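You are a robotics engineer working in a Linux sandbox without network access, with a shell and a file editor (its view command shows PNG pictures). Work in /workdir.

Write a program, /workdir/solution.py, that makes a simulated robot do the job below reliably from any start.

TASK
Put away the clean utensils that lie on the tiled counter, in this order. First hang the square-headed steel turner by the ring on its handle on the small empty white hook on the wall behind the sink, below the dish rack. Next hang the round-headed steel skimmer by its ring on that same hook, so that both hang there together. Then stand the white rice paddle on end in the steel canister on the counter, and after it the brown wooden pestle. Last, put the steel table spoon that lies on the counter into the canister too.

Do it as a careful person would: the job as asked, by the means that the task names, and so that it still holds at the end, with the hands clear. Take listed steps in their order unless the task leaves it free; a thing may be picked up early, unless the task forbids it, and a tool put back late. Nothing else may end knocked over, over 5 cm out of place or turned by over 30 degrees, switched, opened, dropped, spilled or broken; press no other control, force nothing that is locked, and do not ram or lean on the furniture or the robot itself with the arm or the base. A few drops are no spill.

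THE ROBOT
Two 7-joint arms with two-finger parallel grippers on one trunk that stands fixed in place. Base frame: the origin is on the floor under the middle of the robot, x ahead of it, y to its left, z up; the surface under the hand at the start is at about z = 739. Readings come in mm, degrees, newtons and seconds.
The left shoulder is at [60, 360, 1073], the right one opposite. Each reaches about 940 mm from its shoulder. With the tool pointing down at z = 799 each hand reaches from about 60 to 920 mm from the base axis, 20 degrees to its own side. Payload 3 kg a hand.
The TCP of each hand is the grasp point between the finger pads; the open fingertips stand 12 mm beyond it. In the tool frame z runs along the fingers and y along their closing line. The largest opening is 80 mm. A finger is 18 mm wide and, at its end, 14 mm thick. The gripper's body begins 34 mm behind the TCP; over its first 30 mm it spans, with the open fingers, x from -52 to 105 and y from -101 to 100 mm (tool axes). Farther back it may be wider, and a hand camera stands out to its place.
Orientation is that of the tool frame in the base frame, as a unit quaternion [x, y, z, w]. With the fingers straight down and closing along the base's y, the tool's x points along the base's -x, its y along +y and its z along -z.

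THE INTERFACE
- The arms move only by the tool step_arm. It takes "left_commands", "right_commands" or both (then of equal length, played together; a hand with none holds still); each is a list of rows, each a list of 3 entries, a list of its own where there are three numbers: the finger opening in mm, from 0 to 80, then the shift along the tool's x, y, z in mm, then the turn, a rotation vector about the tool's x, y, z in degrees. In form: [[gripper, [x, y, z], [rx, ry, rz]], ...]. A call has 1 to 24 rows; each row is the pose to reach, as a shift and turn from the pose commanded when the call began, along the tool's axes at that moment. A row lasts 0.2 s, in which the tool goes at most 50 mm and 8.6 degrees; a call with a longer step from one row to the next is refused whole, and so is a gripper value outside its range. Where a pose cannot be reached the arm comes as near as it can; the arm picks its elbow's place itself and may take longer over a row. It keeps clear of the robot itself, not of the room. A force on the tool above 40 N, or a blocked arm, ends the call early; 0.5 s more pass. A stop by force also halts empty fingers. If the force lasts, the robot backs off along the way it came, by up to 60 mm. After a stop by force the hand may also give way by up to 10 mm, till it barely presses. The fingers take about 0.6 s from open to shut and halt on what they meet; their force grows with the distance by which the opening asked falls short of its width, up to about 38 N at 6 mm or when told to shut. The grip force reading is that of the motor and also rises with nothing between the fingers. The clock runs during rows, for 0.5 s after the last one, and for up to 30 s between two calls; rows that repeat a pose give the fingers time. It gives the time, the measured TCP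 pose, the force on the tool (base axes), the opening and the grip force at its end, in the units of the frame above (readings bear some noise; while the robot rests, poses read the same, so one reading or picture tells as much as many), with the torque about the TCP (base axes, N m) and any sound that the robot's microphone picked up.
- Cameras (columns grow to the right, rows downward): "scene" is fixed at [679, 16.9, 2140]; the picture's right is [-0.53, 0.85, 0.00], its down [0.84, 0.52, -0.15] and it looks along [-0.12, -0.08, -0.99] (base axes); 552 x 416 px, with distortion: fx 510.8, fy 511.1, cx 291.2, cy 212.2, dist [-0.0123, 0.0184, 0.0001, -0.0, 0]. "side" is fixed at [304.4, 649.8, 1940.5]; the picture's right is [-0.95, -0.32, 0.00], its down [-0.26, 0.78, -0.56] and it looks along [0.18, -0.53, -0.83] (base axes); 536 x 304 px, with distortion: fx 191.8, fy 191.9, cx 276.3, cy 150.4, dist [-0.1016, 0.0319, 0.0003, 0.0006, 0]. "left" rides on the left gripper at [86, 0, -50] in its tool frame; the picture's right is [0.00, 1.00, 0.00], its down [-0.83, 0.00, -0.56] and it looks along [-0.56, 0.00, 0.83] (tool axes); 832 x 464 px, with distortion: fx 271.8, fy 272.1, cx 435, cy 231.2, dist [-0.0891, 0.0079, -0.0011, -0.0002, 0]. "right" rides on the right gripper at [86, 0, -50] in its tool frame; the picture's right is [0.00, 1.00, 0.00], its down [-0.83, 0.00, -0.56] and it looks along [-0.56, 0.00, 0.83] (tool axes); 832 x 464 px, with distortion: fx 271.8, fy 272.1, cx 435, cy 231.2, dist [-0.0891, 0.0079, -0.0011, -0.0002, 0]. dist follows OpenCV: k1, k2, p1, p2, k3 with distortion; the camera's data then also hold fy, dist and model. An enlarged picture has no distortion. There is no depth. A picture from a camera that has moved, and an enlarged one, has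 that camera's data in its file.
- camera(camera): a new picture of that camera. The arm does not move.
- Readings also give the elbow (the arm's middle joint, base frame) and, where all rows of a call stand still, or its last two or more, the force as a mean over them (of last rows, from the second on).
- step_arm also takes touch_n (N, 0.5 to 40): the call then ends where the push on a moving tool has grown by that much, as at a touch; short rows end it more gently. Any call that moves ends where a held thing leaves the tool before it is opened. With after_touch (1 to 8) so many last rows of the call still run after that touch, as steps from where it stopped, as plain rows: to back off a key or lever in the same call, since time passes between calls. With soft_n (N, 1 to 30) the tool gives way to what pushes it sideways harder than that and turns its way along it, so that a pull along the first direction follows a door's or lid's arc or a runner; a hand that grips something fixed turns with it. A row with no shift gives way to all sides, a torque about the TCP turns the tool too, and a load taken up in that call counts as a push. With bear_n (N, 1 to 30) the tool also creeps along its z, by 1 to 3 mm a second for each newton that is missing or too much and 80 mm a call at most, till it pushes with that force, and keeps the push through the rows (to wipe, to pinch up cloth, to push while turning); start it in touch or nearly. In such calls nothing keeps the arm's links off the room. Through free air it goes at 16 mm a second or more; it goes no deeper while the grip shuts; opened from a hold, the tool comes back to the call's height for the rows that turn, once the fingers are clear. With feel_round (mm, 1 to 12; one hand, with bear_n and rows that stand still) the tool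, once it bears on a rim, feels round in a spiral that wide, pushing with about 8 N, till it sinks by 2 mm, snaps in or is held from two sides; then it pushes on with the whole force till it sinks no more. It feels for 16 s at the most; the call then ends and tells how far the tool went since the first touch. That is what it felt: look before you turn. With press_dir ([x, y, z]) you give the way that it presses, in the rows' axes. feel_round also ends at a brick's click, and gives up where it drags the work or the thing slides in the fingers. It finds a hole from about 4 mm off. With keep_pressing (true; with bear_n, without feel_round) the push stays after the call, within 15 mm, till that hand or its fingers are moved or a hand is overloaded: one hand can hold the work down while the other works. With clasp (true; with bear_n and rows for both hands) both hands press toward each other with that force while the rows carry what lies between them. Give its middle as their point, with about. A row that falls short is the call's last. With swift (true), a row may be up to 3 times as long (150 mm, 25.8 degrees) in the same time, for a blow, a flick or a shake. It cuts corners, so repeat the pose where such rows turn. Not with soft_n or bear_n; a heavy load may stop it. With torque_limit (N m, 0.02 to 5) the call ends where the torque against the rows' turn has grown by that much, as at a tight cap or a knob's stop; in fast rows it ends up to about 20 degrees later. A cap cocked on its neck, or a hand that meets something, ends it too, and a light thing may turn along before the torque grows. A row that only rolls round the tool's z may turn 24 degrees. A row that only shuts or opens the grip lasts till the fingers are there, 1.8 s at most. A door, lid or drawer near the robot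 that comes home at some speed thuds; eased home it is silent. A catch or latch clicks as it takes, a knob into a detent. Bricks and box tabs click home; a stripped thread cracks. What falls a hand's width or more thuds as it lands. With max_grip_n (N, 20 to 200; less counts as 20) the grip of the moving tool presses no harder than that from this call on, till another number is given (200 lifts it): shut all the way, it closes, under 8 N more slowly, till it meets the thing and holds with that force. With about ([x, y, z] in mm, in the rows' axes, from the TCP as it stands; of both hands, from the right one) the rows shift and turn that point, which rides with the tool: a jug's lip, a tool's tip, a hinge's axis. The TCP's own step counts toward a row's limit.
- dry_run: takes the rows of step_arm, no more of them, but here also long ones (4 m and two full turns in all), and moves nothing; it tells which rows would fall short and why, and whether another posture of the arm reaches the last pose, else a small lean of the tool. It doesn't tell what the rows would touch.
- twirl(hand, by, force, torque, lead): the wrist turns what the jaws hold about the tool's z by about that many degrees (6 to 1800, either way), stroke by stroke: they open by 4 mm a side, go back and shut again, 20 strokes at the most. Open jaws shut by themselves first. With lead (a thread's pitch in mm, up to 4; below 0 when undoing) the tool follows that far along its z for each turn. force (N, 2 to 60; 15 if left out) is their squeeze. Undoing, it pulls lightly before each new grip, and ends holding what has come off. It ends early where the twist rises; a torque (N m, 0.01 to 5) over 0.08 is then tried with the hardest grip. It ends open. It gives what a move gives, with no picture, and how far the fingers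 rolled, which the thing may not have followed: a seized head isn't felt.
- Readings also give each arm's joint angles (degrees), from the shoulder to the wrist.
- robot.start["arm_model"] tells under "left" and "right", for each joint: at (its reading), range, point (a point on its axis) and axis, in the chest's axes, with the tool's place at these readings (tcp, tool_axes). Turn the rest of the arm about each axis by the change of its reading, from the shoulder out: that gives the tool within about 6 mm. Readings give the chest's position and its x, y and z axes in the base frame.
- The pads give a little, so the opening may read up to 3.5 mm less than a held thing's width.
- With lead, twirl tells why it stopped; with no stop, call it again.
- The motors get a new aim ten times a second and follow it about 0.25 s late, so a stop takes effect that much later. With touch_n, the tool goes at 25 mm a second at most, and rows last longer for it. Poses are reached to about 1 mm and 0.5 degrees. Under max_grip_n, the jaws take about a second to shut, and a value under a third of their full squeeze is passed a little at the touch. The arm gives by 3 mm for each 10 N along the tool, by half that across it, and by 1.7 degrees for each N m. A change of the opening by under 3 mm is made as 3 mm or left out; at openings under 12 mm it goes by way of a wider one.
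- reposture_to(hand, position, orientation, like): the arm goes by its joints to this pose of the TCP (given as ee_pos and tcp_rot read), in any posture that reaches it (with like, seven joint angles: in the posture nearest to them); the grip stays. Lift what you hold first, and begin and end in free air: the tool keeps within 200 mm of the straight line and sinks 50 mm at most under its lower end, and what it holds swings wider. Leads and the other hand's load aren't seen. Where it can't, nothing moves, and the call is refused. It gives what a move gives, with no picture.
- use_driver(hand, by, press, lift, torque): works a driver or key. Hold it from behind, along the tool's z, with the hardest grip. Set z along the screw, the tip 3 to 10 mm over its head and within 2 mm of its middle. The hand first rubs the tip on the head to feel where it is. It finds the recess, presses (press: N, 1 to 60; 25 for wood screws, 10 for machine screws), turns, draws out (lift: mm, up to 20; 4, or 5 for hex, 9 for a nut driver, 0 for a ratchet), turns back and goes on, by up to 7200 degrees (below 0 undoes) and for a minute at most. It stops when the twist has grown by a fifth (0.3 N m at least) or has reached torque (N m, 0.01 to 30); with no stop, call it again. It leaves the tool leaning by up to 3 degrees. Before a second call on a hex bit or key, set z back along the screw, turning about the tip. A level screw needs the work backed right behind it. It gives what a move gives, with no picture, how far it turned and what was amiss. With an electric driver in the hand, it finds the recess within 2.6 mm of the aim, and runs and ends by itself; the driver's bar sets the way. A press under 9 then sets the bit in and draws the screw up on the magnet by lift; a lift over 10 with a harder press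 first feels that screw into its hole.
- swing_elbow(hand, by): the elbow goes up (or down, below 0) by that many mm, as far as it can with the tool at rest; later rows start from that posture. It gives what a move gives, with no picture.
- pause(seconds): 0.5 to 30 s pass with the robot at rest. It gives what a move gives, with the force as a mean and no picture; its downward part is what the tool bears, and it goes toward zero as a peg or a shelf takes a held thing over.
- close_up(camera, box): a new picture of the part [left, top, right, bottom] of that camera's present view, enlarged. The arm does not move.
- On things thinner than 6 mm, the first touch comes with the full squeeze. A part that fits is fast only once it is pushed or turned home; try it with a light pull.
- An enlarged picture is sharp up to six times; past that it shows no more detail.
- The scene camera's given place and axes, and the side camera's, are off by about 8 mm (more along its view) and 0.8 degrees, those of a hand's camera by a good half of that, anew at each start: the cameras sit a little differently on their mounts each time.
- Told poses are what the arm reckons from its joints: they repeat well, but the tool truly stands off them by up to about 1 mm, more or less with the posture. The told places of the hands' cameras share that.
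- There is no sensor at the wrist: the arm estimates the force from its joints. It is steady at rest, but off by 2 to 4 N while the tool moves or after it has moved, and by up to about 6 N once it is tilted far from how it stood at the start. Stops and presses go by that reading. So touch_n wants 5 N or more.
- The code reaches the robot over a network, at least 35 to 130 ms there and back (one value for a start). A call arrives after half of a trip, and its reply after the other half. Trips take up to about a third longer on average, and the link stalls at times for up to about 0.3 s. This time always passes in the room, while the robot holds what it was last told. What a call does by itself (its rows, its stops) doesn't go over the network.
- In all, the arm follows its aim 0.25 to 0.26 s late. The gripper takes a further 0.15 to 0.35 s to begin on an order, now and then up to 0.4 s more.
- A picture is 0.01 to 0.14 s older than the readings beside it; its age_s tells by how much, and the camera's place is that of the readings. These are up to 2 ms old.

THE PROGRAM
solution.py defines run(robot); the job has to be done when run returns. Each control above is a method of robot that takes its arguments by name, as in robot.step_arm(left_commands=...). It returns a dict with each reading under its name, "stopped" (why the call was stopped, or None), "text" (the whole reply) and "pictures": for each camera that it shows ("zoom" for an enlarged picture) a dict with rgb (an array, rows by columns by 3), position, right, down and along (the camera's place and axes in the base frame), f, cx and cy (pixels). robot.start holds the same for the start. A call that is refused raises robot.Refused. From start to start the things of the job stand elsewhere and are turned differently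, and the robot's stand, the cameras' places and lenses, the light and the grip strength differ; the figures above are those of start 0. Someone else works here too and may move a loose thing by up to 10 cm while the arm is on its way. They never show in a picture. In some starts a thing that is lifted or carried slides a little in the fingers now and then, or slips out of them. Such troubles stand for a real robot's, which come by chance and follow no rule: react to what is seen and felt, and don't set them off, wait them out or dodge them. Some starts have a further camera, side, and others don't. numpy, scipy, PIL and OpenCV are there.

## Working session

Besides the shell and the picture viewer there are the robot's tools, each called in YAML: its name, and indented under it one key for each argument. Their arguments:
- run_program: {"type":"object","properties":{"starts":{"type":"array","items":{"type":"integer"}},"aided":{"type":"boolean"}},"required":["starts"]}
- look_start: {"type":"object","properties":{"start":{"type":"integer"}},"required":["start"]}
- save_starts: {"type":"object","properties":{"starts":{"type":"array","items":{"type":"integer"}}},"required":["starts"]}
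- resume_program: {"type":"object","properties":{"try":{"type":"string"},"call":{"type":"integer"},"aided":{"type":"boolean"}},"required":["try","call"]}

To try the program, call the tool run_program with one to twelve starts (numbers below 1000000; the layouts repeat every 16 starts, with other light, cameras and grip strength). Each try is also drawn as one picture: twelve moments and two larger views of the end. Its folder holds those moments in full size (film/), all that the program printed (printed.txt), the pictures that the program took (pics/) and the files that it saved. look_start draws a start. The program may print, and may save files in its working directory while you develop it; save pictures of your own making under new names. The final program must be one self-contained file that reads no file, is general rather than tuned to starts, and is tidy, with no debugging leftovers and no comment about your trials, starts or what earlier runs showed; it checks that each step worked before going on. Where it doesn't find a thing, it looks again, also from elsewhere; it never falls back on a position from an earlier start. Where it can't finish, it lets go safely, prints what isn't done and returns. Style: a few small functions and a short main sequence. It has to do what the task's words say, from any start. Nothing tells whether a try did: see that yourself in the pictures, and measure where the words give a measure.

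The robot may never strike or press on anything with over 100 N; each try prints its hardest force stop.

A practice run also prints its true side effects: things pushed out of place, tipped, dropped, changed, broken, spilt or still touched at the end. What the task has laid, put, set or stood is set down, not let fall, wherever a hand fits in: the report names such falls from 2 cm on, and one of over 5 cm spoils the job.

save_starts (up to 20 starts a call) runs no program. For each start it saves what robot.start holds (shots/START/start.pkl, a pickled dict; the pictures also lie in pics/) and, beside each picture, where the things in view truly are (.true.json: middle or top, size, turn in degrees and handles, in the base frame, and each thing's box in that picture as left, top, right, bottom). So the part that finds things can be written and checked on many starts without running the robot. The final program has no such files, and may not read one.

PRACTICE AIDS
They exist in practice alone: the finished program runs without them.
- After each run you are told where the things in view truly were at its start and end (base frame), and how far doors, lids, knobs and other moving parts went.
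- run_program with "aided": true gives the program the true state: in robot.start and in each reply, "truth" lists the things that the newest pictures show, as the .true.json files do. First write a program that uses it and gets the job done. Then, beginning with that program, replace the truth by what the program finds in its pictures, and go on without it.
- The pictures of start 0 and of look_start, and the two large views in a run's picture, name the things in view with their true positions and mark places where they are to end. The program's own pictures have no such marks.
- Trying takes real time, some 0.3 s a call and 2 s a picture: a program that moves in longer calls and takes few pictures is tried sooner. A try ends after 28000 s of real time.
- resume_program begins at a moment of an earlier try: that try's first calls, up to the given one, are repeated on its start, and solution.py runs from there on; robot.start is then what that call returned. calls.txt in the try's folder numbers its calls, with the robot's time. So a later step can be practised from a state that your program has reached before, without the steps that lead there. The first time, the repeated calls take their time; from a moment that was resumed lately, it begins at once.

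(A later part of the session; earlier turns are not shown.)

```bash
cd /workdir && python3 -c "import main" && wc -l main.py && cat main.py | sed -n 1,330p
```

```text
933 main.py
"""Hang the turner and the skimmer on the wall hook, then stand the rice paddle, the pestle and the
spoon in the canister. Lengths are in mm and angles in degrees; a pose is a 4 x 4 matrix."""
from contextlib import contextmanager, suppress
from dataclasses import dataclass
from itertools import chain, product

import cv2
import numpy as np
from scipy import fft, ndimage
from scipy.spatial.distance import cdist
from scipy.spatial.transform import Rotation

COUNTER = 739.0
COUNTER_DEPTH = 505.0
WALL_STRIP = 115.0
RACK_DEPTH, RACK_BOTTOM = 215.0, 1215.0
UP = np.array([0.0, 0.0, 1.0])
BRIGHTNESS, WARMTH = 1, 3
VIEWPOINTS = [(0, 0, 0), (-90, 0, 0), (-90, -130, 0), (-90, 130, 0), (0, -130, -40)]
RANDOM = np.random.default_rng(0)


class Trouble(Exception):
    """A step did not work out."""


# ---------------------------------------------------------------- poses

def pose(at=(0, 0, 0), turn=(0, 0, 0)):
    matrix = np.eye(4)
    matrix[:3, :3] = Rotation.from_rotvec(turn, degrees=True).as_matrix()
    matrix[:3, 3] = at
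    return matrix


def about(pivot, turn):
    return pose(pivot, turn) @ pose(np.negative(pivot))


def raised(matrix, by):
    return pose(by * UP) @ matrix


def apply(matrix, points):
    return np.asarray(points) @ matrix[:3, :3].T + matrix[:3, 3]


def inverse(matrix):
    return np.linalg.inv(matrix)


def turn_of(matrix):
    return Rotation.from_matrix(matrix[:3, :3]).as_rotvec(degrees=True)


def yaw_of(matrix):
    """The heading that has the y axis of a pose to its left."""
    return np.degrees(np.arctan2(-matrix[0, 1], matrix[1, 1]))


def distance(one, other):
    return np.linalg.norm(one[:3, 3] - other[:3, 3])


def mismatch(one, other):
    """The largest shift or turn from one pose to the other."""
    step = inverse(one) @ other
    return np.abs([*step[:3, 3], *turn_of(step)]).max()


def heading(angle):
    return np.array([np.cos(np.radians(angle)), np.sin(np.radians(angle)), 0.0])


def pointing(at, yaw=0.0, pitch=0.0):
    """The tool pitched from straight down toward the heading yaw, with its camera trailing."""
    return pose(at, (0, 0, yaw)) @ pose(turn=(0, 180 - pitch, 0))


def line(start, goal, stride=35.0, long_way=False):
    """Evenly spaced poses up to the goal. They turn about the vertical the short or the long way."""
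    yaw = (yaw_of(goal) - yaw_of(start) + 180) % 360 - 180
    yaw -= np.copysign(360, yaw) * long_way
    tilt = turn_of(inverse(start) @ pose(turn=(0, 0, -yaw)) @ goal)
    count = int(max(distance(start, goal), (abs(yaw) + np.linalg.norm(tilt)) * 5) / stride) + 1
    path = []
    for share in np.linspace(0, 1, count + 1)[1:]:
        path.append(pose(turn=(0, 0, share * yaw)) @ start @ pose(turn=share * tilt))
        path[-1][:3, 3] = start[:3, 3] + share * (goal - start)[:3, 3]
    return path


def lines(start, *goals, stride=35.0):
    return [at for a, b in zip((start, *goals), goals) for at in line(a, b, stride)]


# ---------------------------------------------------------------- shapes

def edges(corners, z=0.0, step=4.0):
    """Cut a polyline into short segments. A point is x, y, z and, on a round rod, its radius."""
    corners = np.array([(*corner, *(z, 0.0)[len(corner) - 2:]) for corner in corners], float)
    cuts = [np.linspace(a, b, max(1, round(np.linalg.norm(b - a) / step)) + 1)
            for a, b in zip(corners, corners[1:])]
    return np.concatenate([np.stack([cut[:-1], cut[1:]], 1) for cut in cuts])


def mirrored(segments):
    return np.concatenate([segments, segments * [1, -1, 1, -1]])


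def rod(corners, step=4.0):
    segments = edges(corners, step=step)
    return np.concatenate([segments, segments * [1, 1, 1, -1]])


def oval(middle, long, wide, z, upto=180.0, count=14):
    angles = np.radians(np.linspace(0, upto, count + 1))
    return mirrored(edges(np.c_[middle + long * np.cos(angles), wide * np.sin(angles)], z, 99))


def placed(matrix, parts):
    return [np.dstack([apply(matrix, part[..., :3]), part[..., 3]]) for part in parts]


def points_of(parts, at):
    return apply(at, np.concatenate(parts)[:, 0, :3])


def block(*spans):
    """A grid of points that fills a box."""
    ticks = [np.linspace(low, high, int(high - low) // 14 + 2) for low, high in spans]
    return np.array(list(product(*ticks)))


@dataclass(eq=False)
class Thing:
    """A thing's x runs from its handle's end to its other end, and its z is up as it lies.
    Its parts are outlines; grip is the tool's pose on it for putting it away."""
    name: str
    parts: list
    length: float
    height: float
    slope: float = 0.0
    width: float = 0.0
    grip: np.ndarray = None
    balance: int = 0

    @property
    def opening(self):
        return min(80, 1.25 * self.width + 23)

    def lying(self, x, y, yaw):
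        return pose((x, y, COUNTER + self.height), (0, 0, yaw)) @ pose(turn=(0, -self.slope, 0))

    def points(self, at=np.eye(4)):
        return points_of(self.parts, at)


RING = rod([(*11 * heading(angle), 1.1) for angle in range(30, 331, 60)], 2.5)
SHANK = mirrored(edges([(12, 7), (166, 7)]))
BLADE = mirrored(edges([(166.5, 9), (166.5, 28), (236.5, 28), (236.5, 0)]))
TURNER = Thing("turner", [RING, SHANK, BLADE], 237, 2, 0, 14, pointing((75, 0, 13), 0, -34), 100)
SKIMMER = Thing("skimmer", [RING, SHANK, oval(206, 34, 34, 0, 165)], 240, 2, 0, 14, TURNER.grip, 100)
PADDLE = Thing("rice paddle", [mirrored(edges([(0, 0), (0, 6), (114, 6)])), oval(152, 38, 27.5, 1, 165)],
               190, 8, 0, 12, pointing((14, 0, 7), 180, -40), 90)
PESTLE = Thing("pestle", [rod([(13, 0, 0, 23), (50, 0, 0, 21.7), (80, 0, 0, 17.5)]),
                          rod([(80, 0, 0, 17.5), (112, 0, 0, 13.2), (163, 0, 0, 16)])],
               172, 23.5, -2.6, 46, pointing((22, 0, 2), 180, -42.6), 50)
SPOON = Thing("spoon", [mirrored(edges([(0, 0), (0, 5.7), (110, 5.7)])), oval(135, 25, 18, 0.5, 160)],
              160, 1.5, 3.2, 11.5, pointing((14, 0, 13), 180, -36.8), 75)
CANISTER = Thing("canister", [oval(0, 55, 55, 0, count=24), oval(0, 62, 62, 0, count=24)], 0, 125)
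CANISTER_DEPTH = 121.0
MOUTH = np.array([(x, y, 0) for x, y in product(range(-48, 49, 3), repeat=2) if np.hypot(x, y) < 50])
SHOULDERS = mirrored(edges([(166.5, 9), (166.5, 28), (180, 28)]))
THINGS = [TURNER, SKIMMER, PADDLE, PESTLE, SPOON, CANISTER]

# How far each ring goes onto the hook; where each end goes on the canister's floor, and the lean.
ON_HOOK = {TURNER: 25, SKIMMER: 15}
IN_CANISTER = {PADDLE: [(23, 0, 0), (9, 0, 0)], PESTLE: [(-5, 2, 0), (5, 8, 0)],
               SPOON: [(-20, -22, 0), (-4, -4.5, 0)]}

# The hook's origin is the end of its tip, and its x points into the wall.
ON_WALL = pose((35.3, 0, 10), (0, -90, 0))
HOOK_PLATE = [oval(3.8, 12.8, 12.8, 2.1, 165), mirrored(edges([(-31, 0), (-31, 31), (31, 31), (31, 0)]))]
HOOK = [rod([(0, 0, 0, 1.6), (6.7, 0, -16.2, 1.6), (32, 0, -14.1, 1.6), (32, 0, 10.3, 1.6)], 2.0),
        *placed(ON_WALL, HOOK_PLATE)]

# The hand, in the tool frame.
FINGER_PADS = mirrored(np.concatenate([edges([(9.1, 49, 8.8), (8.4, 49.2, -5.7)], step=1.2),
                                       edges([(8.4, 48, -6), (-8.4, 48, -6), (-8.4, 41.5, -6)], step=1.2),
                                       edges([(9.1, 49, 8.8), (9.1, 41.5, 8.8)], step=1.2)]))
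HAND = np.concatenate([block((-28, 28), (-101, 101), (-95, -36)), block((-52, 104), (-18, 18), (-80, -44)),
                       block((-48, 48), (-48, 48), (-290, -95))[::3]])
FINGER = block((-9, 9), (0, 14), (-36, 12))


# ---------------------------------------------------------------- vision

def layers(rgb):
    """Log brightness in three colours, and the warmth by which utensils stand out from the tiles."""
    light = np.log(rgb.astype(np.float32) + 12)
    warmth = cv2.GaussianBlur(3 * (light[..., 0] - light[..., 2]), (0, 0), 1.3)
    return np.dstack([cv2.GaussianBlur(light, (0, 0), 0.8), warmth])


def edge_field(image, floor):
    """Edge directions as doubled angles: one field with weak edges counting nearly in full,
    and one that peaks on the very edge."""
    slope = np.atleast_3d(cv2.Scharr(image, -1, 1, 0) + 1j * cv2.Scharr(image, -1, 0, 1)) / 32
    tensor = (slope ** 2).mean(2)
    size = np.abs(tensor) + 1e-12
    return tensor / (size + floor ** 2), tensor / size * np.log1p(np.sqrt(size) / floor)


def sample(image, pixels):
    pixels = pixels.astype(np.float32)
    return cv2.remap(image, pixels[..., 0], pixels[..., 1], cv2.INTER_LINEAR, None, cv2.BORDER_REPLICATE)


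class View:
    """A picture together with the camera that took it."""

    def __init__(self, picture, correction=0.0):
        self.rgb, self.eye = picture["rgb"], picture["position"] + correction
        self.axes = np.array([picture["right"], picture["down"], picture["along"]])
        self.focal = np.array([picture["f"], picture.get("fy", picture["f"])])
        self.centre = np.array([picture["cx"], picture["cy"]])
        self.lens = picture.get("dist", np.zeros(5))
        self.fields, self.layers = {}, slice(None)

    def by_warmth(self):
        """Go by warmth alone, which shows the true silhouette of shiny steel."""
        self.layers = WARMTH
        return self

    def project(self, points):
        local = (points - self.eye) @ self.axes.T
        x, y = np.moveaxis(local[..., :2] / np.maximum(local[..., 2:], 1.0), -1, 0)
        k1, k2, p1, p2, k3 = self.lens
        r = np.minimum(x * x + y * y, 6.0)
        scale = 1 + r * (k1 + r * (k2 + r * k3))
        return self.centre + self.focal * np.stack([x * scale + 2 * p1 * x * y + p2 * (r + 2 * x * x),
                                                    y * scale + 2 * p2 * x * y + p1 * (r + 2 * y * y)], -1)

    def field(self, blur):
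        """The edge field, blurred by that many pixels; for None the one that peaks on the edge."""
        if not self.fields:
            for key, field in zip((0, None), edge_field(layers(self.rgb)[..., self.layers], 0.008)):
                self.fields[key] = np.dstack([field.real, field.imag]).astype(np.float32)
        if blur not in self.fields:
            self.fields[blur] = cv2.GaussianBlur(self.fields[0], (0, 0), blur)
        return self.fields[blur]

    def agreement(self, pixels, blur):
        """How well the picture has an edge along each of the segments [poses, n, 2, 2]."""
        way = pixels[..., 1, :] - pixels[..., 0, :]
        normal = (way[..., 1] - 1j * way[..., 0]) ** 2
        seen = sample(self.field(blur), pixels.mean(-2))
        return (seen[..., 0] * normal.real + seen[..., 1] * normal.imag) / (np.abs(normal) + 1e-9)

    def outline(self, segments, poses):
        """Pixels of the segments at each pose. A rod shows its profile to any side."""
        points = segments[..., :3].reshape(-1, 3) @ poses[:, :3, :3].transpose(0, 2, 1)
        points = (points + poses[:, None, :3, 3]).reshape(len(poses), -1, 2, 3)
        if segments[..., 3].any():
            across = np.cross(points[:, :, 1:] - points[:, :, :1], points[:, :, :1] - self.eye)
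            points += segments[..., 3:] * across / np.linalg.norm(across, axis=-1, keepdims=True)
        return self.project(points)

    def shown(self, parts, at, bottom):
        """The pieces of an outline that lie in the picture, down to that row."""
        rows = [self.outline(part, at[None])[0, :, 0, 1] for part in parts]
        pieces = [part[(0 < row) & (row < bottom)] for part, row in zip(parts, rows)]
        return [piece for piece in pieces if len(piece) > 3]


def support(views, parts, at):
    """The share of each part's outline that the pictures show."""
    return np.array([np.mean([view.agreement(view.outline(part, at[None]), 0) for view in views])
                     for part in parts])


def likeness(views, parts, at):
    """From 0 to 1; it is high only if each of the last two parts shows."""
    shares = support(views, parts, at)
    return (shares.mean() + shares[-2:].min()) / 2


def fit(views, parts, guess, spread, pivot=(0, 0, 0), rounds=16, count=240):
    """Shift and turn a pose along its own axes, by about spread, till the outline lies on edges."""
    segments = np.concatenate(parts)
    weights = np.concatenate([np.full(len(part), 1 / len(part)) for part in parts])
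    spread = np.array(spread, float)
    mean, scatter = np.zeros(6), np.eye(6)

    def poses(steps):
        moves = np.tile(np.eye(4), (len(steps), 1, 1))
        moves[:, :3, :3] = Rotation.from_rotvec(steps[:, 3:] * spread[3:], degrees=True).as_matrix()
        moves[:, :3, 3] = steps[:, :3] * spread[:3] + pivot - moves[:, :3, :3] @ pivot
        return guess @ moves

    for left in range(rounds, 0, -1):
        steps = RANDOM.multivariate_normal(mean, scatter, count) * (spread > 0)
        trials, scores = poses(steps), -0.002 * (steps ** 2).sum(1)
        for view in views:
            pixels = view.outline(segments, trials)
            wander = np.median(pixels[:, :, 0].std(0).min(-1))
            blur = None if wander < 1.5 or left < 5 else min(8, 2 ** int(np.log2(wander / 1.5)))
            scores += view.agreement(pixels, blur) @ weights
        best = steps[np.argsort(-scores)[:count // 10]]
        scatter = 0.3 * scatter + 0.7 * (best - mean).T @ (best - mean) / len(best) + 1e-9 * np.eye(6)
        mean = best.mean(0)
    return poses(mean[None])[0]


def match(view, parts, layer, plane, size, yaws, cell):
    """Lay the picture onto a plane and slide the outline over it: scores and places."""
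    rows, columns = (np.arange(0, extent, cell) for extent in size)
    grid = np.stack(np.meshgrid(rows, columns, [0.0], indexing="ij"), -1)[:, :, 0]
    field = edge_field(sample(layers(view.rgb)[..., layer], view.project(apply(plane, grid))), 0.015)[0]
    field = ndimage.gaussian_filter(field, 0.7) - ndimage.gaussian_filter(field, 4)
    segments = np.concatenate(parts) @ [1j, 1, 0, 1] / cell
    weights = np.concatenate([np.full(len(part), 1 / len(part) / len(parts)) for part in parts])
    middle = segments.mean()
    shape = [fft.next_fast_len(n + int(np.abs(segments - middle).max()) + 2) for n in field.shape]
    spectrum = fft.fft2(field.astype(np.complex64), shape)
    found = []
    for yaw in yaws:
        turn = np.exp(-1j * np.radians(yaw))
        spots, ways = (segments.mean(1) - middle) * turn, np.diff(segments)[:, 0] * turn
```

```bash
cd /workdir && sed -n 330,660p main.py
```

```text
        spots, ways = (segments.mean(1) - middle) * turn, np.diff(segments)[:, 0] * turn
        stamp = np.zeros(shape, np.complex64)
        np.add.at(stamp, (np.rint(spots.imag).astype(int), np.rint(spots.real).astype(int)),
                  -weights * (ways / np.abs(ways)) ** 2)
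        scores = fft.ifft2(spectrum * fft.fft2(stamp).conj()).real[:len(rows), :len(columns)]
        for _ in range(3):
            row, column = np.unravel_index(scores.argmax(), scores.shape)
            origin = (column + 1j * row - middle * turn) * cell
            found.append((scores[row, column], plane @ pose((origin.imag, origin.real, 0), (0, 0, yaw))))
            scores[max(0, row - 10):row + 10, max(0, column - 10):column + 10] = -1
    return found


def distinct(found, count, apart):
    """The best places that lie apart from each other."""
    kept = []
    for _, at in sorted(found, key=lambda entry: -entry[0]):
        if len(kept) < count and all(distance(at, other) > apart for other in kept):
            kept.append(at)
    return kept


def settle(view, thing, guess, reach):
    """Fit a thing that rests on the counter."""
    level = pose(guess[:3, 3], (0, 0, yaw_of(guess)))
    spread = [reach, reach, 0, 0, 0, 0.4 * reach if thing.length else 0]
    level = fit([view], placed(inverse(level) @ guess, thing.parts), level, spread, (thing.length / 2, 0, 0))
    return thing.lying(*level[:2, 3], yaw_of(level))


# ---------------------------------------------------------------- arms

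class Arm:
    """An arm with its gripper and its camera. It works in trips that begin and end at its home."""

    def __init__(self, robot, side, posture):
        self.robot, self.side, self.posture, self.reading = robot, side, posture, robot.start
        self.aim, self.opening = self.at, 80.0
        self.mount = np.zeros(3)            # how far the camera sits from its told place
        self.home = self.rest = None        # the tool's pose and the joint angles between trips
        self.trail, self.failed = [], []    # poses passed on this trip, and poses to keep away from
        self.thing = None                   # what is in the hand
        self.taken = self.held = None       # the tool's pose on it when grasped, its pose in the tool now

    def read(self, name):
        return self.reading[f"{self.side}_{name}"]

    @property
    def at(self):
        return pose(self.read("ee_pos"), Rotation.from_quat(self.read("tcp_rot")).as_rotvec(degrees=True))

    def rows(self, path):
        steps = inverse(self.aim) @ np.array(path)
        return {f"{self.side}_commands": [[self.opening, step[:3, 3].tolist(), turn_of(step).tolist()]
                                          for step in steps]}

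    def joints_along(self, path):
        """The joint angles at each pose of a path, reckoned from the arm's model."""
        model, angles = self.robot.start["arm_model"][self.side], self.read("joint angles")
        tool = pose(model["tcp"], Rotation.from_matrix(model["tool_axes"]).inv().as_rotvec(degrees=True))
        for goal in path:
            for _ in range(2):
                link, twists = pose(self.robot.start["chest position"]), []
                for point, axis, turn in zip(model["point"], model["axis"], np.subtract(angles, model["at"])):
                    way = link[:3, :3] @ axis
                    twists.append([*np.radians(np.cross(way, goal[:3, 3] - apply(link, point))), *way])
                    link = link @ about(point, np.multiply(axis, turn))
                error = [*(goal - link @ tool)[:3, 3], *turn_of(goal @ inverse(link @ tool))]
                angles = angles + np.linalg.pinv(twists).T @ error
            yield angles

    def reaches(self, path):
        """Whether the arm can go along the path and back with some slack in every joint."""
        low, high = np.transpose(self.robot.start["arm_model"][self.side]["range"])
        if any(mismatch(at, failed) < 15 for at, failed in product(path[3:], self.failed)):
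            return False
        if any(np.minimum(angles - low, high - angles).min() < 5 for angles in self.joints_along(path)):
            return False
        there = path[::-(len(path) // 12 + 1)][::-1]
        return "fall short" not in self.robot.dry_run(**self.rows([*there, *there[-2::-1], self.aim]))["text"]

    def follow(self, path, **options):
        """Go through the poses; gives those that are left after a stop."""
        for first in range(0, len(path), 24):
            rows = [self.aim, *path[first:first + 24]]
            self.reading = self.robot.step_arm(**self.rows(rows[1:]), **options)
            if self.reading["stopped"] or mismatch(rows[-1], self.at) > 6:
                passed = np.argmin([mismatch(row, self.at) for row in rows[:-1]])
                self.trail += rows[:passed]
                self.aim = self.at
                return path[first + passed:]
            error = inverse(rows[-1]) @ self.at
            self.trail += rows[:-1]
            self.aim = rows[-1] @ pose(0.25 * error[:3, 3], 0.25 * turn_of(error))
        return []

    def move(self, *goals, stride=35.0):
        left = self.follow(lines(self.aim, *goals, stride=stride))
        self.check_hold()
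        if left:
            self.failed.append(self.aim)
            raise Trouble(f"the {self.side} arm did not get through")

    def feel(self, *goals, stride=3.0):
        """Move gently and tell whether something is in the way. A touch counts when it repeats."""
        stops, force = [], 6
        while goals := self.follow(lines(self.aim, *goals, stride=stride), touch_n=force):
            self.check_hold()
            if len(stops) > 3 or any(distance(stop, self.aim) < 1.5 for stop in stops):
                return True
            stops, force = stops + [self.aim], 10
        return False

    def bear(self, goal):
        """Creep toward the goal till the hand or its load is borne up; tell whether it was."""
        touched = self.feel(goal, stride=0.7)
        self.move(raised(self.at, 0.5))
        return touched

    @contextmanager
    def trip(self):
        """Whatever happens inside, the hand comes back along the trail that it left."""
        outer, self.trail = self.trail, []
        try:
            yield
        finally:
            way = self.trail[::-1]
            for _ in range(3):
                way = self.follow(lines(self.aim, *way))
            self.trail = outer

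    def go_home(self, new=None):
        """Take the empty hand to its home or to a new one, with the arm in its usual posture."""
        if new is not None:
            self.home, self.rest = pointing(new), np.inf
        self.opening = 80.0
        self.follow(line(self.aim, self.home))
        if np.abs(np.subtract(self.read("joint angles"), self.rest)).max() > 15:
            with suppress(self.robot.Refused):
                self.reading = self.robot.reposture_to(hand=self.side, position=self.home[:3, 3].tolist(),
                                                       orientation=[0, 1, 0, 0], like=self.posture)
                self.aim, self.rest = self.at, self.read("joint angles")

    def grip(self, opening):
        self.opening = float(opening)
        self.follow([self.aim])

    def let_go(self, opening=None):
        thing, self.thing = self.thing, None
        self.grip(opening or thing.opening)

    def check_hold(self):
        if self.thing and not 0.6 * self.thing.width < self.read("finger_gap") + 1 < self.thing.width + 6:
            name = self.thing.name
            self.let_go()
            raise Trouble(f"the {name} is not in the hand")

    def look(self):
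        return View(self.robot.camera(camera=self.side)["pictures"][self.side], self.at[:3, :3] @ self.mount)

    def enlarge(self, view, points):
        """A closer picture of the part of the present view that holds the points."""
        pixels, size = view.project(points), np.array(view.rgb.shape[1::-1])
        half = size * np.clip(((np.ptp(pixels, axis=0) + 30) / size).max(), 0.2, 1) / 2
        middle = np.clip((pixels.min(0) + pixels.max(0)) / 2, half, size - half)
        box = [int(edge) for edge in (*middle - half, *middle + half)]
        reply = self.robot.close_up(camera=self.side, box=box)
        return View(reply["pictures"]["zoom"], self.at[:3, :3] @ self.mount)

    def look_at(self, parts, at):
        return self.enlarge(self.look(), points_of(parts, at))

    def calibrate(self):
        """Find where the camera truly sits, judged by the open fingers in its picture."""
        view = self.look()
        tries = [pose(depth * view.axes[2]) @ self.at for depth in (0, -8, 8, -16, 16)]
        fits = [fit([view], [FINGER_PADS], at, [4, 4, 4, 0, 0, 0], count=400) for at in tries]
        best = max(fits, key=lambda at: likeness([view], [FINGER_PADS], at))
        if likeness([view], [FINGER_PADS], best) > 0.7:
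            self.mount -= (inverse(self.at) @ best)[:3, 3]

    def measure_hold(self, limit):
        """See how the thing has slid or swung between the fingers; it may swing up to the limit."""
        view, thing, pivot = self.look(), self.thing, (inverse(self.held)[0, 3], 0, 0)
        fingers = view.project(self.at[:3, 3])[1] - 25
        for swing in (0, 15):
            at = self.at @ self.held @ about(pivot, (0, swing, 0))
            if parts := view.shown(thing.parts, at, fingers):
                close = self.enlarge(view, points_of(parts, at)).by_warmth()
                at = fit([close], parts, at, [4, 1, 0, 0, 6, 0.7], pivot, 28, 500)
                if likeness([close], parts, at) > 0.55:
                    break
        else:
            raise Trouble(f"the {thing.name} does not lie in the hand as it should")
        self.held = inverse(self.at) @ at
        if np.linalg.norm(turn_of(self.held @ thing.grip)) > limit:
            raise Trouble(f"the {thing.name} has swung in the hand")


# ---------------------------------------------------------------- the kitchen

class Kitchen:
    """The arms, and what is known of the room: the hook and where each loose thing was last seen."""

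    def __init__(self, robot):
        self.left = Arm(robot, "left", [0, -20, 0, 135, 0, 65, 0])
        self.right = Arm(robot, "right", [-66, 40, 116, 135, -37, 70, 71])
        self.hook, self.places, self.clutter, self.done = None, {}, {}, []
        self.before = {}        # how the canister's mouth looked before a thing went in
        self.lowered = None     # the thing that was last let go on the canister's floor

    @property
    def wall(self):
        return self.hook[0, 3] + 36

    def arm_for(self, thing):
        return self.right if thing in ON_HOOK else self.left

    def clearance(self, points, thing):
        """How far the points stay from the wall, the rack, and all on the counter but that thing."""
        posts = [*self.clutter.values()]
        for other, at in self.places.items():
            if other is not thing:
                posts.append(np.concatenate(placed(at, other.parts))[::2, 0])
            if other is CANISTER and PADDLE in self.done:
                posts.append([(*at[:3, 3], 72)])
        posts = np.concatenate(posts)
        aside = cdist(points[:, :2], posts[:, :2]) - np.maximum(np.abs(posts[:, 3]), 6)
        above = points[:, 2:] - posts[:, 2] - np.abs(posts[:, 3])
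        back = self.wall - points[:, 0]
        rack = np.maximum(back - RACK_DEPTH, RACK_BOTTOM - points[:, 2]).min()
        return np.maximum(aside, above).min(initial=min(back.min() - WALL_STRIP, rack))


def facing_wall(at):
    return pointing(at, 190, -110)


def turn_to_wall(arm, y):
    """Swing the hand round in a bow that keeps the wrist off the dish rack."""
    arm.move(pointing(arm.home[:3, 3] + (-50, -170, 10), -60, -39), facing_wall((560, y, 1110)))


def measure_hook(arm, hook):
    """Look at what may be the hook from the front, then from both sides; None if it is not."""
    for back, sides in ((150, [0]), (70, [-65, 65])):
        views = []
        for side in sides:
            arm.move(facing_wall(hook[:3, 3] + (-back, side, -60)))
            views.append(arm.look_at(HOOK, hook))
        hook = fit(views, HOOK, hook, [back / 25, 2, 2, 0, 0, 0], count=500)
    return hook if likeness(views, HOOK, hook) > 0.45 else None


def find_hook(arm):
    """Search the wall behind the sink for the hook's plate."""
    with arm.trip():
        turn_to_wall(arm, -450)
        for y in (-450, -370, -530):
            arm.move(facing_wall((560, y, 1110)))
            view = arm.enlarge(arm.look(), np.array([(860, y - 150, 1270), (860, y + 150, 1130)]))
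            planes = [pose((x, y - 170, 1120), turn_of(ON_WALL)) for x in range(740, 1020, 15)]
            found = [entry for plane in planes
                     for entry in match(view, HOOK_PLATE, BRIGHTNESS, plane, (160, 340), [0], 1.5)]
            for plate in distinct(found, 2, 50):
                hook = measure_hook(arm, fit([view], HOOK, plate @ inverse(ON_WALL), [6, 2, 2, 0, 0, 0]))
                if hook is not None:
                    return hook
    raise Trouble("the hook was not found")


def guesses(kitchen, view, thing):
    """Where a thing may be: first where it was, then wherever the picture is like it."""
    if thing in kitchen.places:
        yield kitchen.places[thing]
    height = thing.points(thing.lying(0, 0, 0))[:, 2].mean()
    plane = pose((kitchen.wall - COUNTER_DEPTH - 40, view.eye[1] - 450, height))
    layer, yaws = (BRIGHTNESS, [0]) if thing is CANISTER else (WARMTH, range(0, 360, 3))
    for at in distinct(match(view, thing.parts, layer, plane, (480, 900), yaws, 3), 3, 25):
        yield thing.lying(*at[:2, 3], yaw_of(at))


def is_mouth(view, at):
    """Whether a rim is there with darkness inside."""
    inside = np.percentile(sample(view.rgb, view.project(apply(at, MOUTH))[None]).mean(2), 35)
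    return likeness([view], CANISTER.parts, at) > 0.42 and inside < 0.6 * np.median(view.rgb)


def is_utensil(view, thing, at):
    """Whether its outline is there, filled with brown for the pestle alone."""
    axis = apply(at, np.linspace((20, 0, 0), (thing.length - 10, 0, 0), 30))
    brown = np.median(sample(layers(view.rgb)[..., WARMTH], view.project(axis)[None])) > 1
    return likeness([view], thing.parts, at) > 0.72 and brown == (thing is PESTLE)


def spot(kitchen, arm, view, thing):
    """Look closely at each guess; note the thing's place and tell whether it was seen."""
    for guess in guesses(kitchen, view, thing):
        close = view if thing is CANISTER else arm.enlarge(view, thing.points(guess))
        at = settle(close, thing, guess, 5)
        if is_mouth(view, at) if thing is CANISTER else is_utensil(close, thing, at):
            kitchen.places[thing] = at
            return True
    return False


def look_for(kitchen, things, viewpoints):
    """Look for things on the counter from one place after another; gives those that were not seen."""
    for shift in viewpoints:
        if things:
            arm = kitchen.arm_for(things[0])
            with arm.trip():
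                arm.move(pose(shift) @ arm.home)
                view = arm.look()
                things = [thing for thing in things if not spot(kitchen, arm, view, thing)]
    return things


def clutter(kitchen, view):
    """Posts that stand for whatever gaudy thing covers the tiles."""
    spots = block(kitchen.wall - np.array((400, 120)), view.eye[1] + (-200, 300), (COUNTER, COUNTER))[::2]
    colours = sample(layers(view.rgb), view.project(spots[None]))[0]
    gaudy = spots[np.abs(colours[:, 0] - colours[:, 1]) > 0.65]
    return np.c_[gaudy + 72 * UP, np.zeros(len(gaudy))]


def survey(kitchen):
    """Note where all that is on the counter is now."""
    for arm in (kitchen.left, kitchen.right):
        things = [thing for thing in THINGS if kitchen.arm_for(thing) is arm and thing not in kitchen.done]
        if things:
```

```bash
cd /workdir && sed -n 660,1000p main.py; echo ------; cat tail.py
```

```text
        if things:
            view = arm.look()
            kitchen.clutter[arm] = clutter(kitchen, view)
            unseen = [thing for thing in things if not spot(kitchen, arm, view, thing)]
            look_for(kitchen, unseen, VIEWPOINTS[1:2])


def hand_round(thing):
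    """Points of the hand when it is open for this thing."""
    finger = FINGER + (0, thing.opening / 2, 0)
    return np.concatenate([HAND, finger, finger * (1, -1, 1)])


def route(kitchen, thing, at, grip):
    """A clear path from home to just above this grip on a thing that lies there; empty if none."""
    arm, goal, hand = kitchen.arm_for(thing), at @ grip, hand_round(thing)
    if kitchen.clearance(apply(goal, hand), thing) < 3:
        return []
    laden = np.concatenate([hand, thing.points(inverse(grip))])
    for lift, long_way in product((110, 200), (False, True)):
        path = line(arm.aim, raised(goal, lift), long_way=long_way)
        if (len(path) < 45 and all(kitchen.clearance(apply(step, laden), thing) > 3 for step in path[::-2])
                and arm.reaches(path + [goal])):
            return path + [raised(goal, 65)]
    return []


def grasp(arm, thing, at, swing, grip):
    """From just above a thing: look once more, feel down to it and shut the fingers on it."""
    view = arm.look()
    at = settle(view, thing, at, 4)
    parts = view.shown(thing.parts[:2], at, len(view.rgb))
    if not parts or likeness([view], parts, at) < 0.4:
        raise Trouble(f"the {thing.name} is not where it was")
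    goal = at @ swing @ grip
    arm.opening = thing.opening
    arm.move(raised(goal, 45))
    if not arm.feel(raised(goal, 6)):
        arm.bear(raised(goal, -7 if grip is thing.grip and thing is not PESTLE else -0.5))
    if arm.at[2, 3] > goal[2, 3] + 3:
        raise Trouble(f"something is in the way of the {thing.name}")
    arm.grip(0)
    x, _, z = (inverse(at @ swing) @ arm.at)[:3, 3]
    arm.thing, arm.taken = thing, pose((x, 0, z), turn_of(grip))
    arm.held = inverse(arm.taken)
    arm.check_hold()
    if grip is thing.grip:
        arm.measure_hold(13)


def take(arm, thing, at, swing, grip, path):
    """Go to a thing, grasp it and bring it home. A grip that fails is not tried again."""
    with arm.trip():
        arm.move(*path)
        try:
            grasp(arm, thing, at, swing, grip)
        except Trouble:
            arm.failed.append(at @ swing @ grip)
            if arm.thing:
                arm.let_go()
            raise
    arm.check_hold()


def free_spots(kitchen, thing):
    """Places on the bare tiles for a thing, the roomiest and nearest first."""
    arm = kitchen.arm_for(thing)
    yaws = (0, -20) if arm is kitchen.right else (45, -45, 90, -90)
    shifts = range(-40, 121, 20) if arm is kitchen.right else range(-280, 201, 40)
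    points, spots = np.concatenate([apply(thing.grip, hand_round(thing)), thing.points()]), []
    for yaw, x, y in product(yaws, (-90, -65, -40, -10, 20), shifts):
        at = thing.lying(*(arm.home[:3, 3] + (x, y, 0) - heading(yaw) * thing.length / 2)[:2], yaw)
        edge = thing.points(at)[:, 0].min() - (kitchen.wall - COUNTER_DEPTH)
        if edge > 10 and (room := kitchen.clearance(apply(at, points), thing)) > 4:
            spots.append((min(room, edge, 35) - np.hypot(x, y) / 25, at))
    return [at for _, at in sorted(spots, key=lambda entry: -entry[0])]


def lay_down(kitchen, arm):
    """Put the thing in the hand on the counter, if possible where its working grip can take it."""
    thing, spots = arm.thing, free_spots(kitchen, arm.thing)
    handy = (at for at in spots if route(kitchen, thing, at, thing.grip))
    for at in chain(handy, spots, [kitchen.places[thing]]):
        if path := route(kitchen, thing, at, arm.taken):
            kitchen.places[thing] = at
            with arm.trip():
                arm.move(*path)
                if not arm.feel(raised(at @ arm.taken, 6)):
                    arm.bear(at @ arm.taken)
                arm.let_go()
            return
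    raise Trouble(f"there is no room for the {thing.name}")


def grips(kitchen, thing, at):
    """Ways to take a thing: the working grip, then upright ones that only serve to move it.
    Jaws that come in askew swing the thing into line."""
    upright = [pointing((x, 0, max(2, 13.3 - thing.height - x * np.radians(thing.slope))), yaw, -thing.slope)
               for x in range(thing.balance, 15, -20) for yaw in (0, 180)]
    for skew, grip in chain(product((0, -12, 12, -24, 24), [thing.grip]),
                            product((0, -20, 20, -40, 40), upright),
                            product((-34, 34), [thing.grip])):
        swing = about(grip[:3, 3], (0, 0, skew))
        if skew == 0 or kitchen.clearance(thing.points(at @ swing), thing) > 0:
            yield grip, swing


def fetch(kitchen, thing):
    """Get a thing into its working grip; where it lies awkwardly, lay it out better first.
    Tells whether it was on the counter."""
    arm = kitchen.arm_for(thing)
    for _ in range(3):
        if arm.thing:
            lay_down(kitchen, arm)
        arm.go_home()
        survey(kitchen)
        if look_for(kitchen, [thing], VIEWPOINTS):
            return False
        at = kitchen.places[thing]
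        for grip, swing in grips(kitchen, thing, at):
            if path := route(kitchen, thing, at @ swing, grip):
                take(arm, thing, at, swing, grip, path)
                if grip is thing.grip:
                    return True
                break
        else:
            arm.failed.clear()
    raise Trouble(f"the {thing.name} cannot be reached")


def thread(arm, hook, depth):
    """Thread the ring over the hook's tip and lower it onto the wire; tell whether it hangs."""
    def tool_for(x, z, swing, y=0):
        ring = hook @ pose((x, y, z), (0, 0, 10)) @ pose(turn=(0, 90 + swing, 0)) @ pose(turn=(180, 0, 0))
        return ring @ inverse(arm.held)

    arm.move(tool_for(-25, -30, 26, -70))
    arm.measure_hold(23)
    arm.move(tool_for(-25, 4, 26), tool_for(-12, 4, 26), stride=20)
    with arm.trip():
        if arm.feel(tool_for(0, 2, 26), tool_for(5, -10, 26), tool_for(9, -15, 18), tool_for(depth, -15, 4)):
            return False
        if not arm.bear(tool_for(depth, -29, 4)):
            arm.trail[1:] = [tool_for(-20, -29, 4)]
            return False
        arm.let_go()
    return True


def hang(kitchen, thing):
    arm, hook = kitchen.right, kitchen.hook
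    with arm.trip():
        turn_to_wall(arm, hook[1, 3])
        for _ in range(3):
            with arm.trip():
                if thread(arm, hook, ON_HOOK[thing]):
                    return
            arm.check_hold()
    raise Trouble(f"the ring of the {thing.name} did not go onto the hook")


def hangs(kitchen, thing):
    """Whether the thing is seen to hang on the hook, the skimmer with the turner behind it."""
    arm, hook = kitchen.right, kitchen.hook
    outlines = {thing: thing.parts, **({TURNER: [SHOULDERS]} if thing is SKIMMER else {})}
    arm.go_home()
    with arm.trip():
        turn_to_wall(arm, hook[1, 3])
        for side in (0, -70, 70):
            arm.move(facing_wall(hook[:3, 3] + (-150, side, -170)))
            view = arm.look_at(thing.parts, hook @ pose((20, 0, -22), (0, 90, 0)))
            for one, parts in list(outlines.items()):
                at = fit([view], parts, hook @ pose((ON_HOOK[one], 0, -21), (0, 90, 0)), [2, 3, 3, 8, 2, 2])
                if likeness([view], parts[-2:], at) > 0.73:
                    del outlines[one]
            if not outlines:
                return True
    kitchen.done = [one for one in kitchen.done if one not in outlines]
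    return False


def lower(arm, canister, foot, lean):
    """Lower the utensil into the canister, leaning outward; tell whether its end is on the floor.
    The nearer the canister stands, the more from the side the hand comes."""
    approach = pose(canister[:3, 3], (0, 0, -55 - max(0, 600 - canister[0, 3]) / 4))

    def tool_for(x, height):
        upright = pose(turn=(0, 90, 0)) @ pose((-arm.thing.length, 0, 0), (180, 0, 0))
        at = approach @ pose(foot + (x, 0, height), np.cross(UP, lean)) @ upright
        return at @ inverse(arm.held)

    arm.move(tool_for(-90, 45))
    arm.move(tool_for(0, 20), stride=20)
    blocked = arm.feel(tool_for(0, 12 - CANISTER_DEPTH), stride=4)
    return not blocked and arm.bear(tool_for(0, -12 - CANISTER_DEPTH))


def look_into_canister(kitchen):
    """Find the canister; gives its place and the brightness inside its mouth."""
    if look_for(kitchen, [CANISTER], VIEWPOINTS):
        raise Trouble("the canister was not found")
    view, at = kitchen.left.look(), kitchen.places[CANISTER]
    return at, sample(layers(view.rgb)[..., BRIGHTNESS], view.project(apply(at, MOUTH))[None])


def stand(kitchen, thing):
    arm = kitchen.left
    for turn in (0, -50, 50):
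        canister, kitchen.before[thing] = look_into_canister(kitchen)
        arm.measure_hold(13)
        with arm.trip():
            if lower(arm, canister, *apply(pose(turn=(0, 0, turn)), IN_CANISTER[thing])):
                arm.let_go(thing.width + 14)
                kitchen.lowered = thing
                return
    raise Trouble(f"the {thing.name} did not go into the canister")


def stands(kitchen, thing):
    """Whether the canister has kept its place and something new shows in its mouth. A thing that
    was set on its floor may be hidden by its wall; then it must be nowhere on the counter."""
    if thing not in kitchen.before:
        return False
    kitchen.left.go_home()
    was = kitchen.places[CANISTER]
    canister, inside = look_into_canister(kitchen)
    change = inside - kitchen.before[thing]
    if distance(was, canister) < 15 and np.mean(np.abs(change - np.median(change)) > 0.35) > 0.015:
        return True
    return kitchen.lowered is thing and bool(look_for(kitchen, [thing], VIEWPOINTS))


def put_away(kitchen, thing, place, is_placed):
    """Fetch a thing, put it in its place and check it; after a mishap begin again from the counter."""
    arm = kitchen.arm_for(thing)
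    for _ in range(10):
        try:
            if fetch(kitchen, thing):
                place(kitchen, thing)
            if is_placed(kitchen, thing):
                kitchen.done.append(thing)
                kitchen.places.pop(thing, None)
                return
            print(f"Trying again: the {thing.name} is not seen in its place")
        except (Trouble, arm.robot.Refused) as trouble:
            print(f"Trying again: {trouble}")
    if arm.thing:
        lay_down(kitchen, arm)
    raise Trouble(f"the {thing.name} could not be put away")


def get_ready(kitchen):
    """Calibrate the hand cameras, find the hook, and bring both hands over the counter."""
    for arm, y in ((kitchen.left, 400), (kitchen.right, -60)):
        arm.go_home((400, y, 1060))
        arm.calibrate()
    kitchen.hook = find_hook(kitchen.right)
    for arm, y in ((kitchen.left, 900), (kitchen.right, 450)):
        arm.go_home((kitchen.wall - 340, kitchen.hook[1, 3] + y, 1060))


def run(robot):
    kitchen = Kitchen(robot)
    try:
        get_ready(kitchen)
        for thing in ON_HOOK:
            put_away(kitchen, thing, hang, hangs)
        kitchen.right.go_home((400, -300, 1100))
        for thing in IN_CANISTER:
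            put_away(kitchen, thing, stand, stands)
        print("All five utensils are put away.")
    except (Trouble, robot.Refused) as trouble:
        left = [thing.name for thing in (*ON_HOOK, *IN_CANISTER) if thing not in kitchen.done]
        print(f"Stopped: {trouble}. Not put away: {', '.join(left)}.")
------


# ================= development tail
import pickle, time, traceback, inspect
_n = [0]; _truth = {}; _t = [0.0]
def _log(*a):
    with open('log.txt', 'a') as f: print('%6.1f' % _t[0], *a, file=f)
def _p(T): return '(%.1f %.1f %.1f | y%.1f)' % (*T[:3, 3], yaw_of(T))
def _p6(T): return '(%.1f %.1f %.1f | %.1f %.1f %.1f)' % (*T[:3, 3], *turn_of(T))
def _who():
    return '>'.join([f.function for f in inspect.stack(0)[2:9][::-1] if not f.function.startswith(('_', '<', 'run', 'follow', 'put_away', 'call', 'main'))][-3:])
_arms = {}
_ai0 = Arm.__init__
def _ai(s, *a): _ai0(s, *a); _arms[s.side] = s
Arm.__init__ = _ai
def _hold(h, T):
    a = _arms.get(h)
    return _off(a.thing, T @ a.held) if a and a.thing else ''
class _Robot:
    def __init__(s, r): s._r = r; s.start = r.start; s.Refused = r.Refused; s._see(r.start)
    def _see(s, r):
        _t[0] = r.get('t', _t[0])
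        for t in r.get('truth') or []: _truth[t['name']] = dict(t, n=_n[0])
    def __getattr__(s, name):
        def call(**k):
            _n[0] += 1
            try: r = getattr(s._r, name)(**k)
            except s.Refused as e: _log('!! REFUSED', name, _who(), e); raise
            s._see(r)
            if name in ('step_arm', 'reposture_to'):
                h = k.get('hand') or ('left' if 'left_commands' in k else 'right')
                T = pose(r[h + '_ee_pos'], Rotation.from_quat(r[h + '_tcp_rot']).as_rotvec(degrees=True))
                _log('#%d' % _n[0], h[0], _who(), _p(T), 'p%.0f' % np.degrees(np.arctan2(T[2, 0], -T[2, 2])), np.round(r[h + '_joint angles']).astype(int).tolist(), 'F', r[h + '_wrist_force'], 'gap', r[h + '_finger_gap'], (r['stopped'] or '')[:110], _hold(h, T), *['@@ ' + l for l in r['text'].split('\n') if not l.startswith(('t:', 'left_', 'right_', 'chest', 'stopped', 'stops so', 'left joints', 'right joints', 'truth'))][:4])
            if name == 'dry_run': _log('   dry', r['text'][:170].replace('\n', ' ') if 'short' in r['text'] else 'ok')
            return r
        return call
def _saving(f):
    def _g(s, *a, **k):
        v = f(s, *a, **k); v.tag = 'v%03d' % _n[0]
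        pickle.dump(dict(view=v.__dict__, at=s.at, side=s.side, who=_who(), truth=dict(_truth), held=s.held, thing=s.thing and s.thing.name), open(v.tag + '.pkl', 'wb'))
        return v
    return _g
Arm.look = _saving(Arm.look); Arm.enlarge = _saving(Arm.enlarge)
_N = {'turner': 'steel turner', 'skimmer': 'steel skimmer', 'spoon': 'table spoon', 'canister': 'steel canister'}
def _mid(th): return np.array([(th.length - 10.8) / 2 if th in (TURNER, SKIMMER) else th.length / 2, 0, -62.5 * (th is CANISTER)])
def _off(th, at):
    t = _truth.get(_N.get(th.name, th.name))
    return '' if not t else 'TRUE %s tilt %s/%.0f age %d' % ((apply(inverse(at), t['centre']) - _mid(th)).round(1), t['tilt'], np.degrees(np.arcsin(-at[2, 0])), _n[0] - t['n'])
_like0 = likeness
def likeness(views, parts, at):
    l = _like0(views, parts, at)
    if parts[0] is not FINGER_PADS:
        loc = inspect.stack(0)[1].frame.f_locals
        th = CANISTER if parts is CANISTER.parts else loc.get('one') or loc.get('thing') or getattr(loc.get('self'), 'thing', None)
        _log('   like', _who(), th.name.split()[-1] if th else '', *[v.tag for v in views], _p6(at), support(views, parts, at).round(2), '%.2f' % l, _off(th, at) if th else '')
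        pickle.dump(dict(at=at, name=th and th.name), open(views[0].tag + '.fit', 'wb'))
        for v in views:
            im = v.__dict__.setdefault('im', v.rgb[:, :, ::-1].copy())
            for a, b in v.outline(np.concatenate(parts), at[None])[0]:
                if np.abs([a, b]).max() < 1e4: cv2.line(im, tuple(((a * .7 + b * .3) * 16).astype(int)), tuple(((b * .7 + a * .3) * 16).astype(int)), (0, 0, 255), 1, cv2.LINE_AA, 4)
            cv2.imwrite(v.tag + '.jpg', im)
    return l
_init0 = Trouble.__init__
def _tinit(s, *a): _init0(s, *a); _log('!! TROUBLE', *a)
Trouble.__init__ = _tinit
_mh0 = Arm.measure_hold
def _mh(arm, *a):
    h = arm.held; r = _mh0(arm, *a); _log('   hold change', _p6(inverse(h) @ arm.held)); return r
Arm.measure_hold = _mh
_lic0 = look_into_canister; _in = [0]
def look_into_canister(k):
    at, inside = _lic0(k); c = inside - _in[0]; _in[0] = inside
    _log('   mouth change', [round(float(np.mean(np.abs(c - np.median(c)) > x)), 3) for x in (.25, .35, .5)]); return at, inside
_run0 = run
def run(robot):
    try: _run0(_Robot(robot))
    except Exception as e: _log(traceback.format_exc()); print(repr(e))
```

```bash
cd /workdir && cp main.py main_v5.py && cat main.py tail.py > solution.py && python3 -c "import solution" && timeout 500 python3 t8.py 2>&1 | tail -40
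```

```text
0 turner s-0  | kimmer s-0  | paddle s-0 (90, 0)->(-447 379 45) | pestle s-0  | spoon s-0  1.9
1 turner s-0  | kimmer s-0  | paddle s-0 (90, 0)->(-430 231 90) | pestle s-40 (50, 0)->(-411 385 45) | spoon s-0  3.3
2 turner s-0  | kimmer s-0 (100, 0)->(-463 37 -20) | paddle s-0 (70, 0)->(-430 271 90) | pestle s-0  | spoon s-0  2.0
3 turner s-0  | kimmer s-0  | paddle s-0 (90, 0)->(-380 701 -90) | pestle s12  | spoon s-0  2.8
4 turner s-0  | kimmer s-0  | paddle s-0 (90, 0)->(-405 231 90) | pestle s12  | spoon s-0 (75, 0)->(-407 389 45) 5.0
5 turner s-0  | kimmer s-0  | paddle s-0 (90, 0)->(-417 633 -45) | pestle s-0  | spoon s-0  1.9
6 turner s-0  | kimmer s-0  | paddle s-0  | pestle s-0  | spoon s-0  0.3
7 turner s-0  | kimmer s-0  | paddle s-0  | pestle s-0  | spoon s-0  0.3
8 turner s-0  | kimmer s-0  | paddle s-0 (90, 0)->(-447 379 45) | pestle s-0  | spoon s-24  4.2
9 turner s-0  | kimmer s-0  | paddle s-0  | pestle s-40 (50, 0)->(-411 385 45) | spoon s-0 (75, 0)->(-407 389 45) 2.6
10 turner s-0  | kimmer s-0 (20, 0)->(-463 37 -20) | paddle s-0 (90, 0)->(-447 379 45) | pestle s-0  | spoon s12  2.6
11 turner s-0  | kimmer s-0  | paddle s-0  | pestle s-0  | spoon s-0 (75, 0)->(-407 389 45) 1.2
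12 turner s-0  | kimmer s-0  | paddle s-0 (90, 0)->(-430 231 90) | pestle s12  | spoon s-0 (75, 0)->(-407 389 45) 4.3
13 turner s-0  | kimmer s-0  | paddle s-0 (90, 0)->(-417 633 -45) | pestle s-0  | spoon s-0  1.6
14 turner s-0  | kimmer s-0  | paddle s-0 (90, 0)->(-405 271 90) | pestle s12  | spoon s-0 (75, 180)->(-407 389 45) 4.8
15 turner s-0  | kimmer s-0  | paddle s-0 (90, 0)->(-430 271 90) | pestle s-0  | spoon s-24  2.4
```

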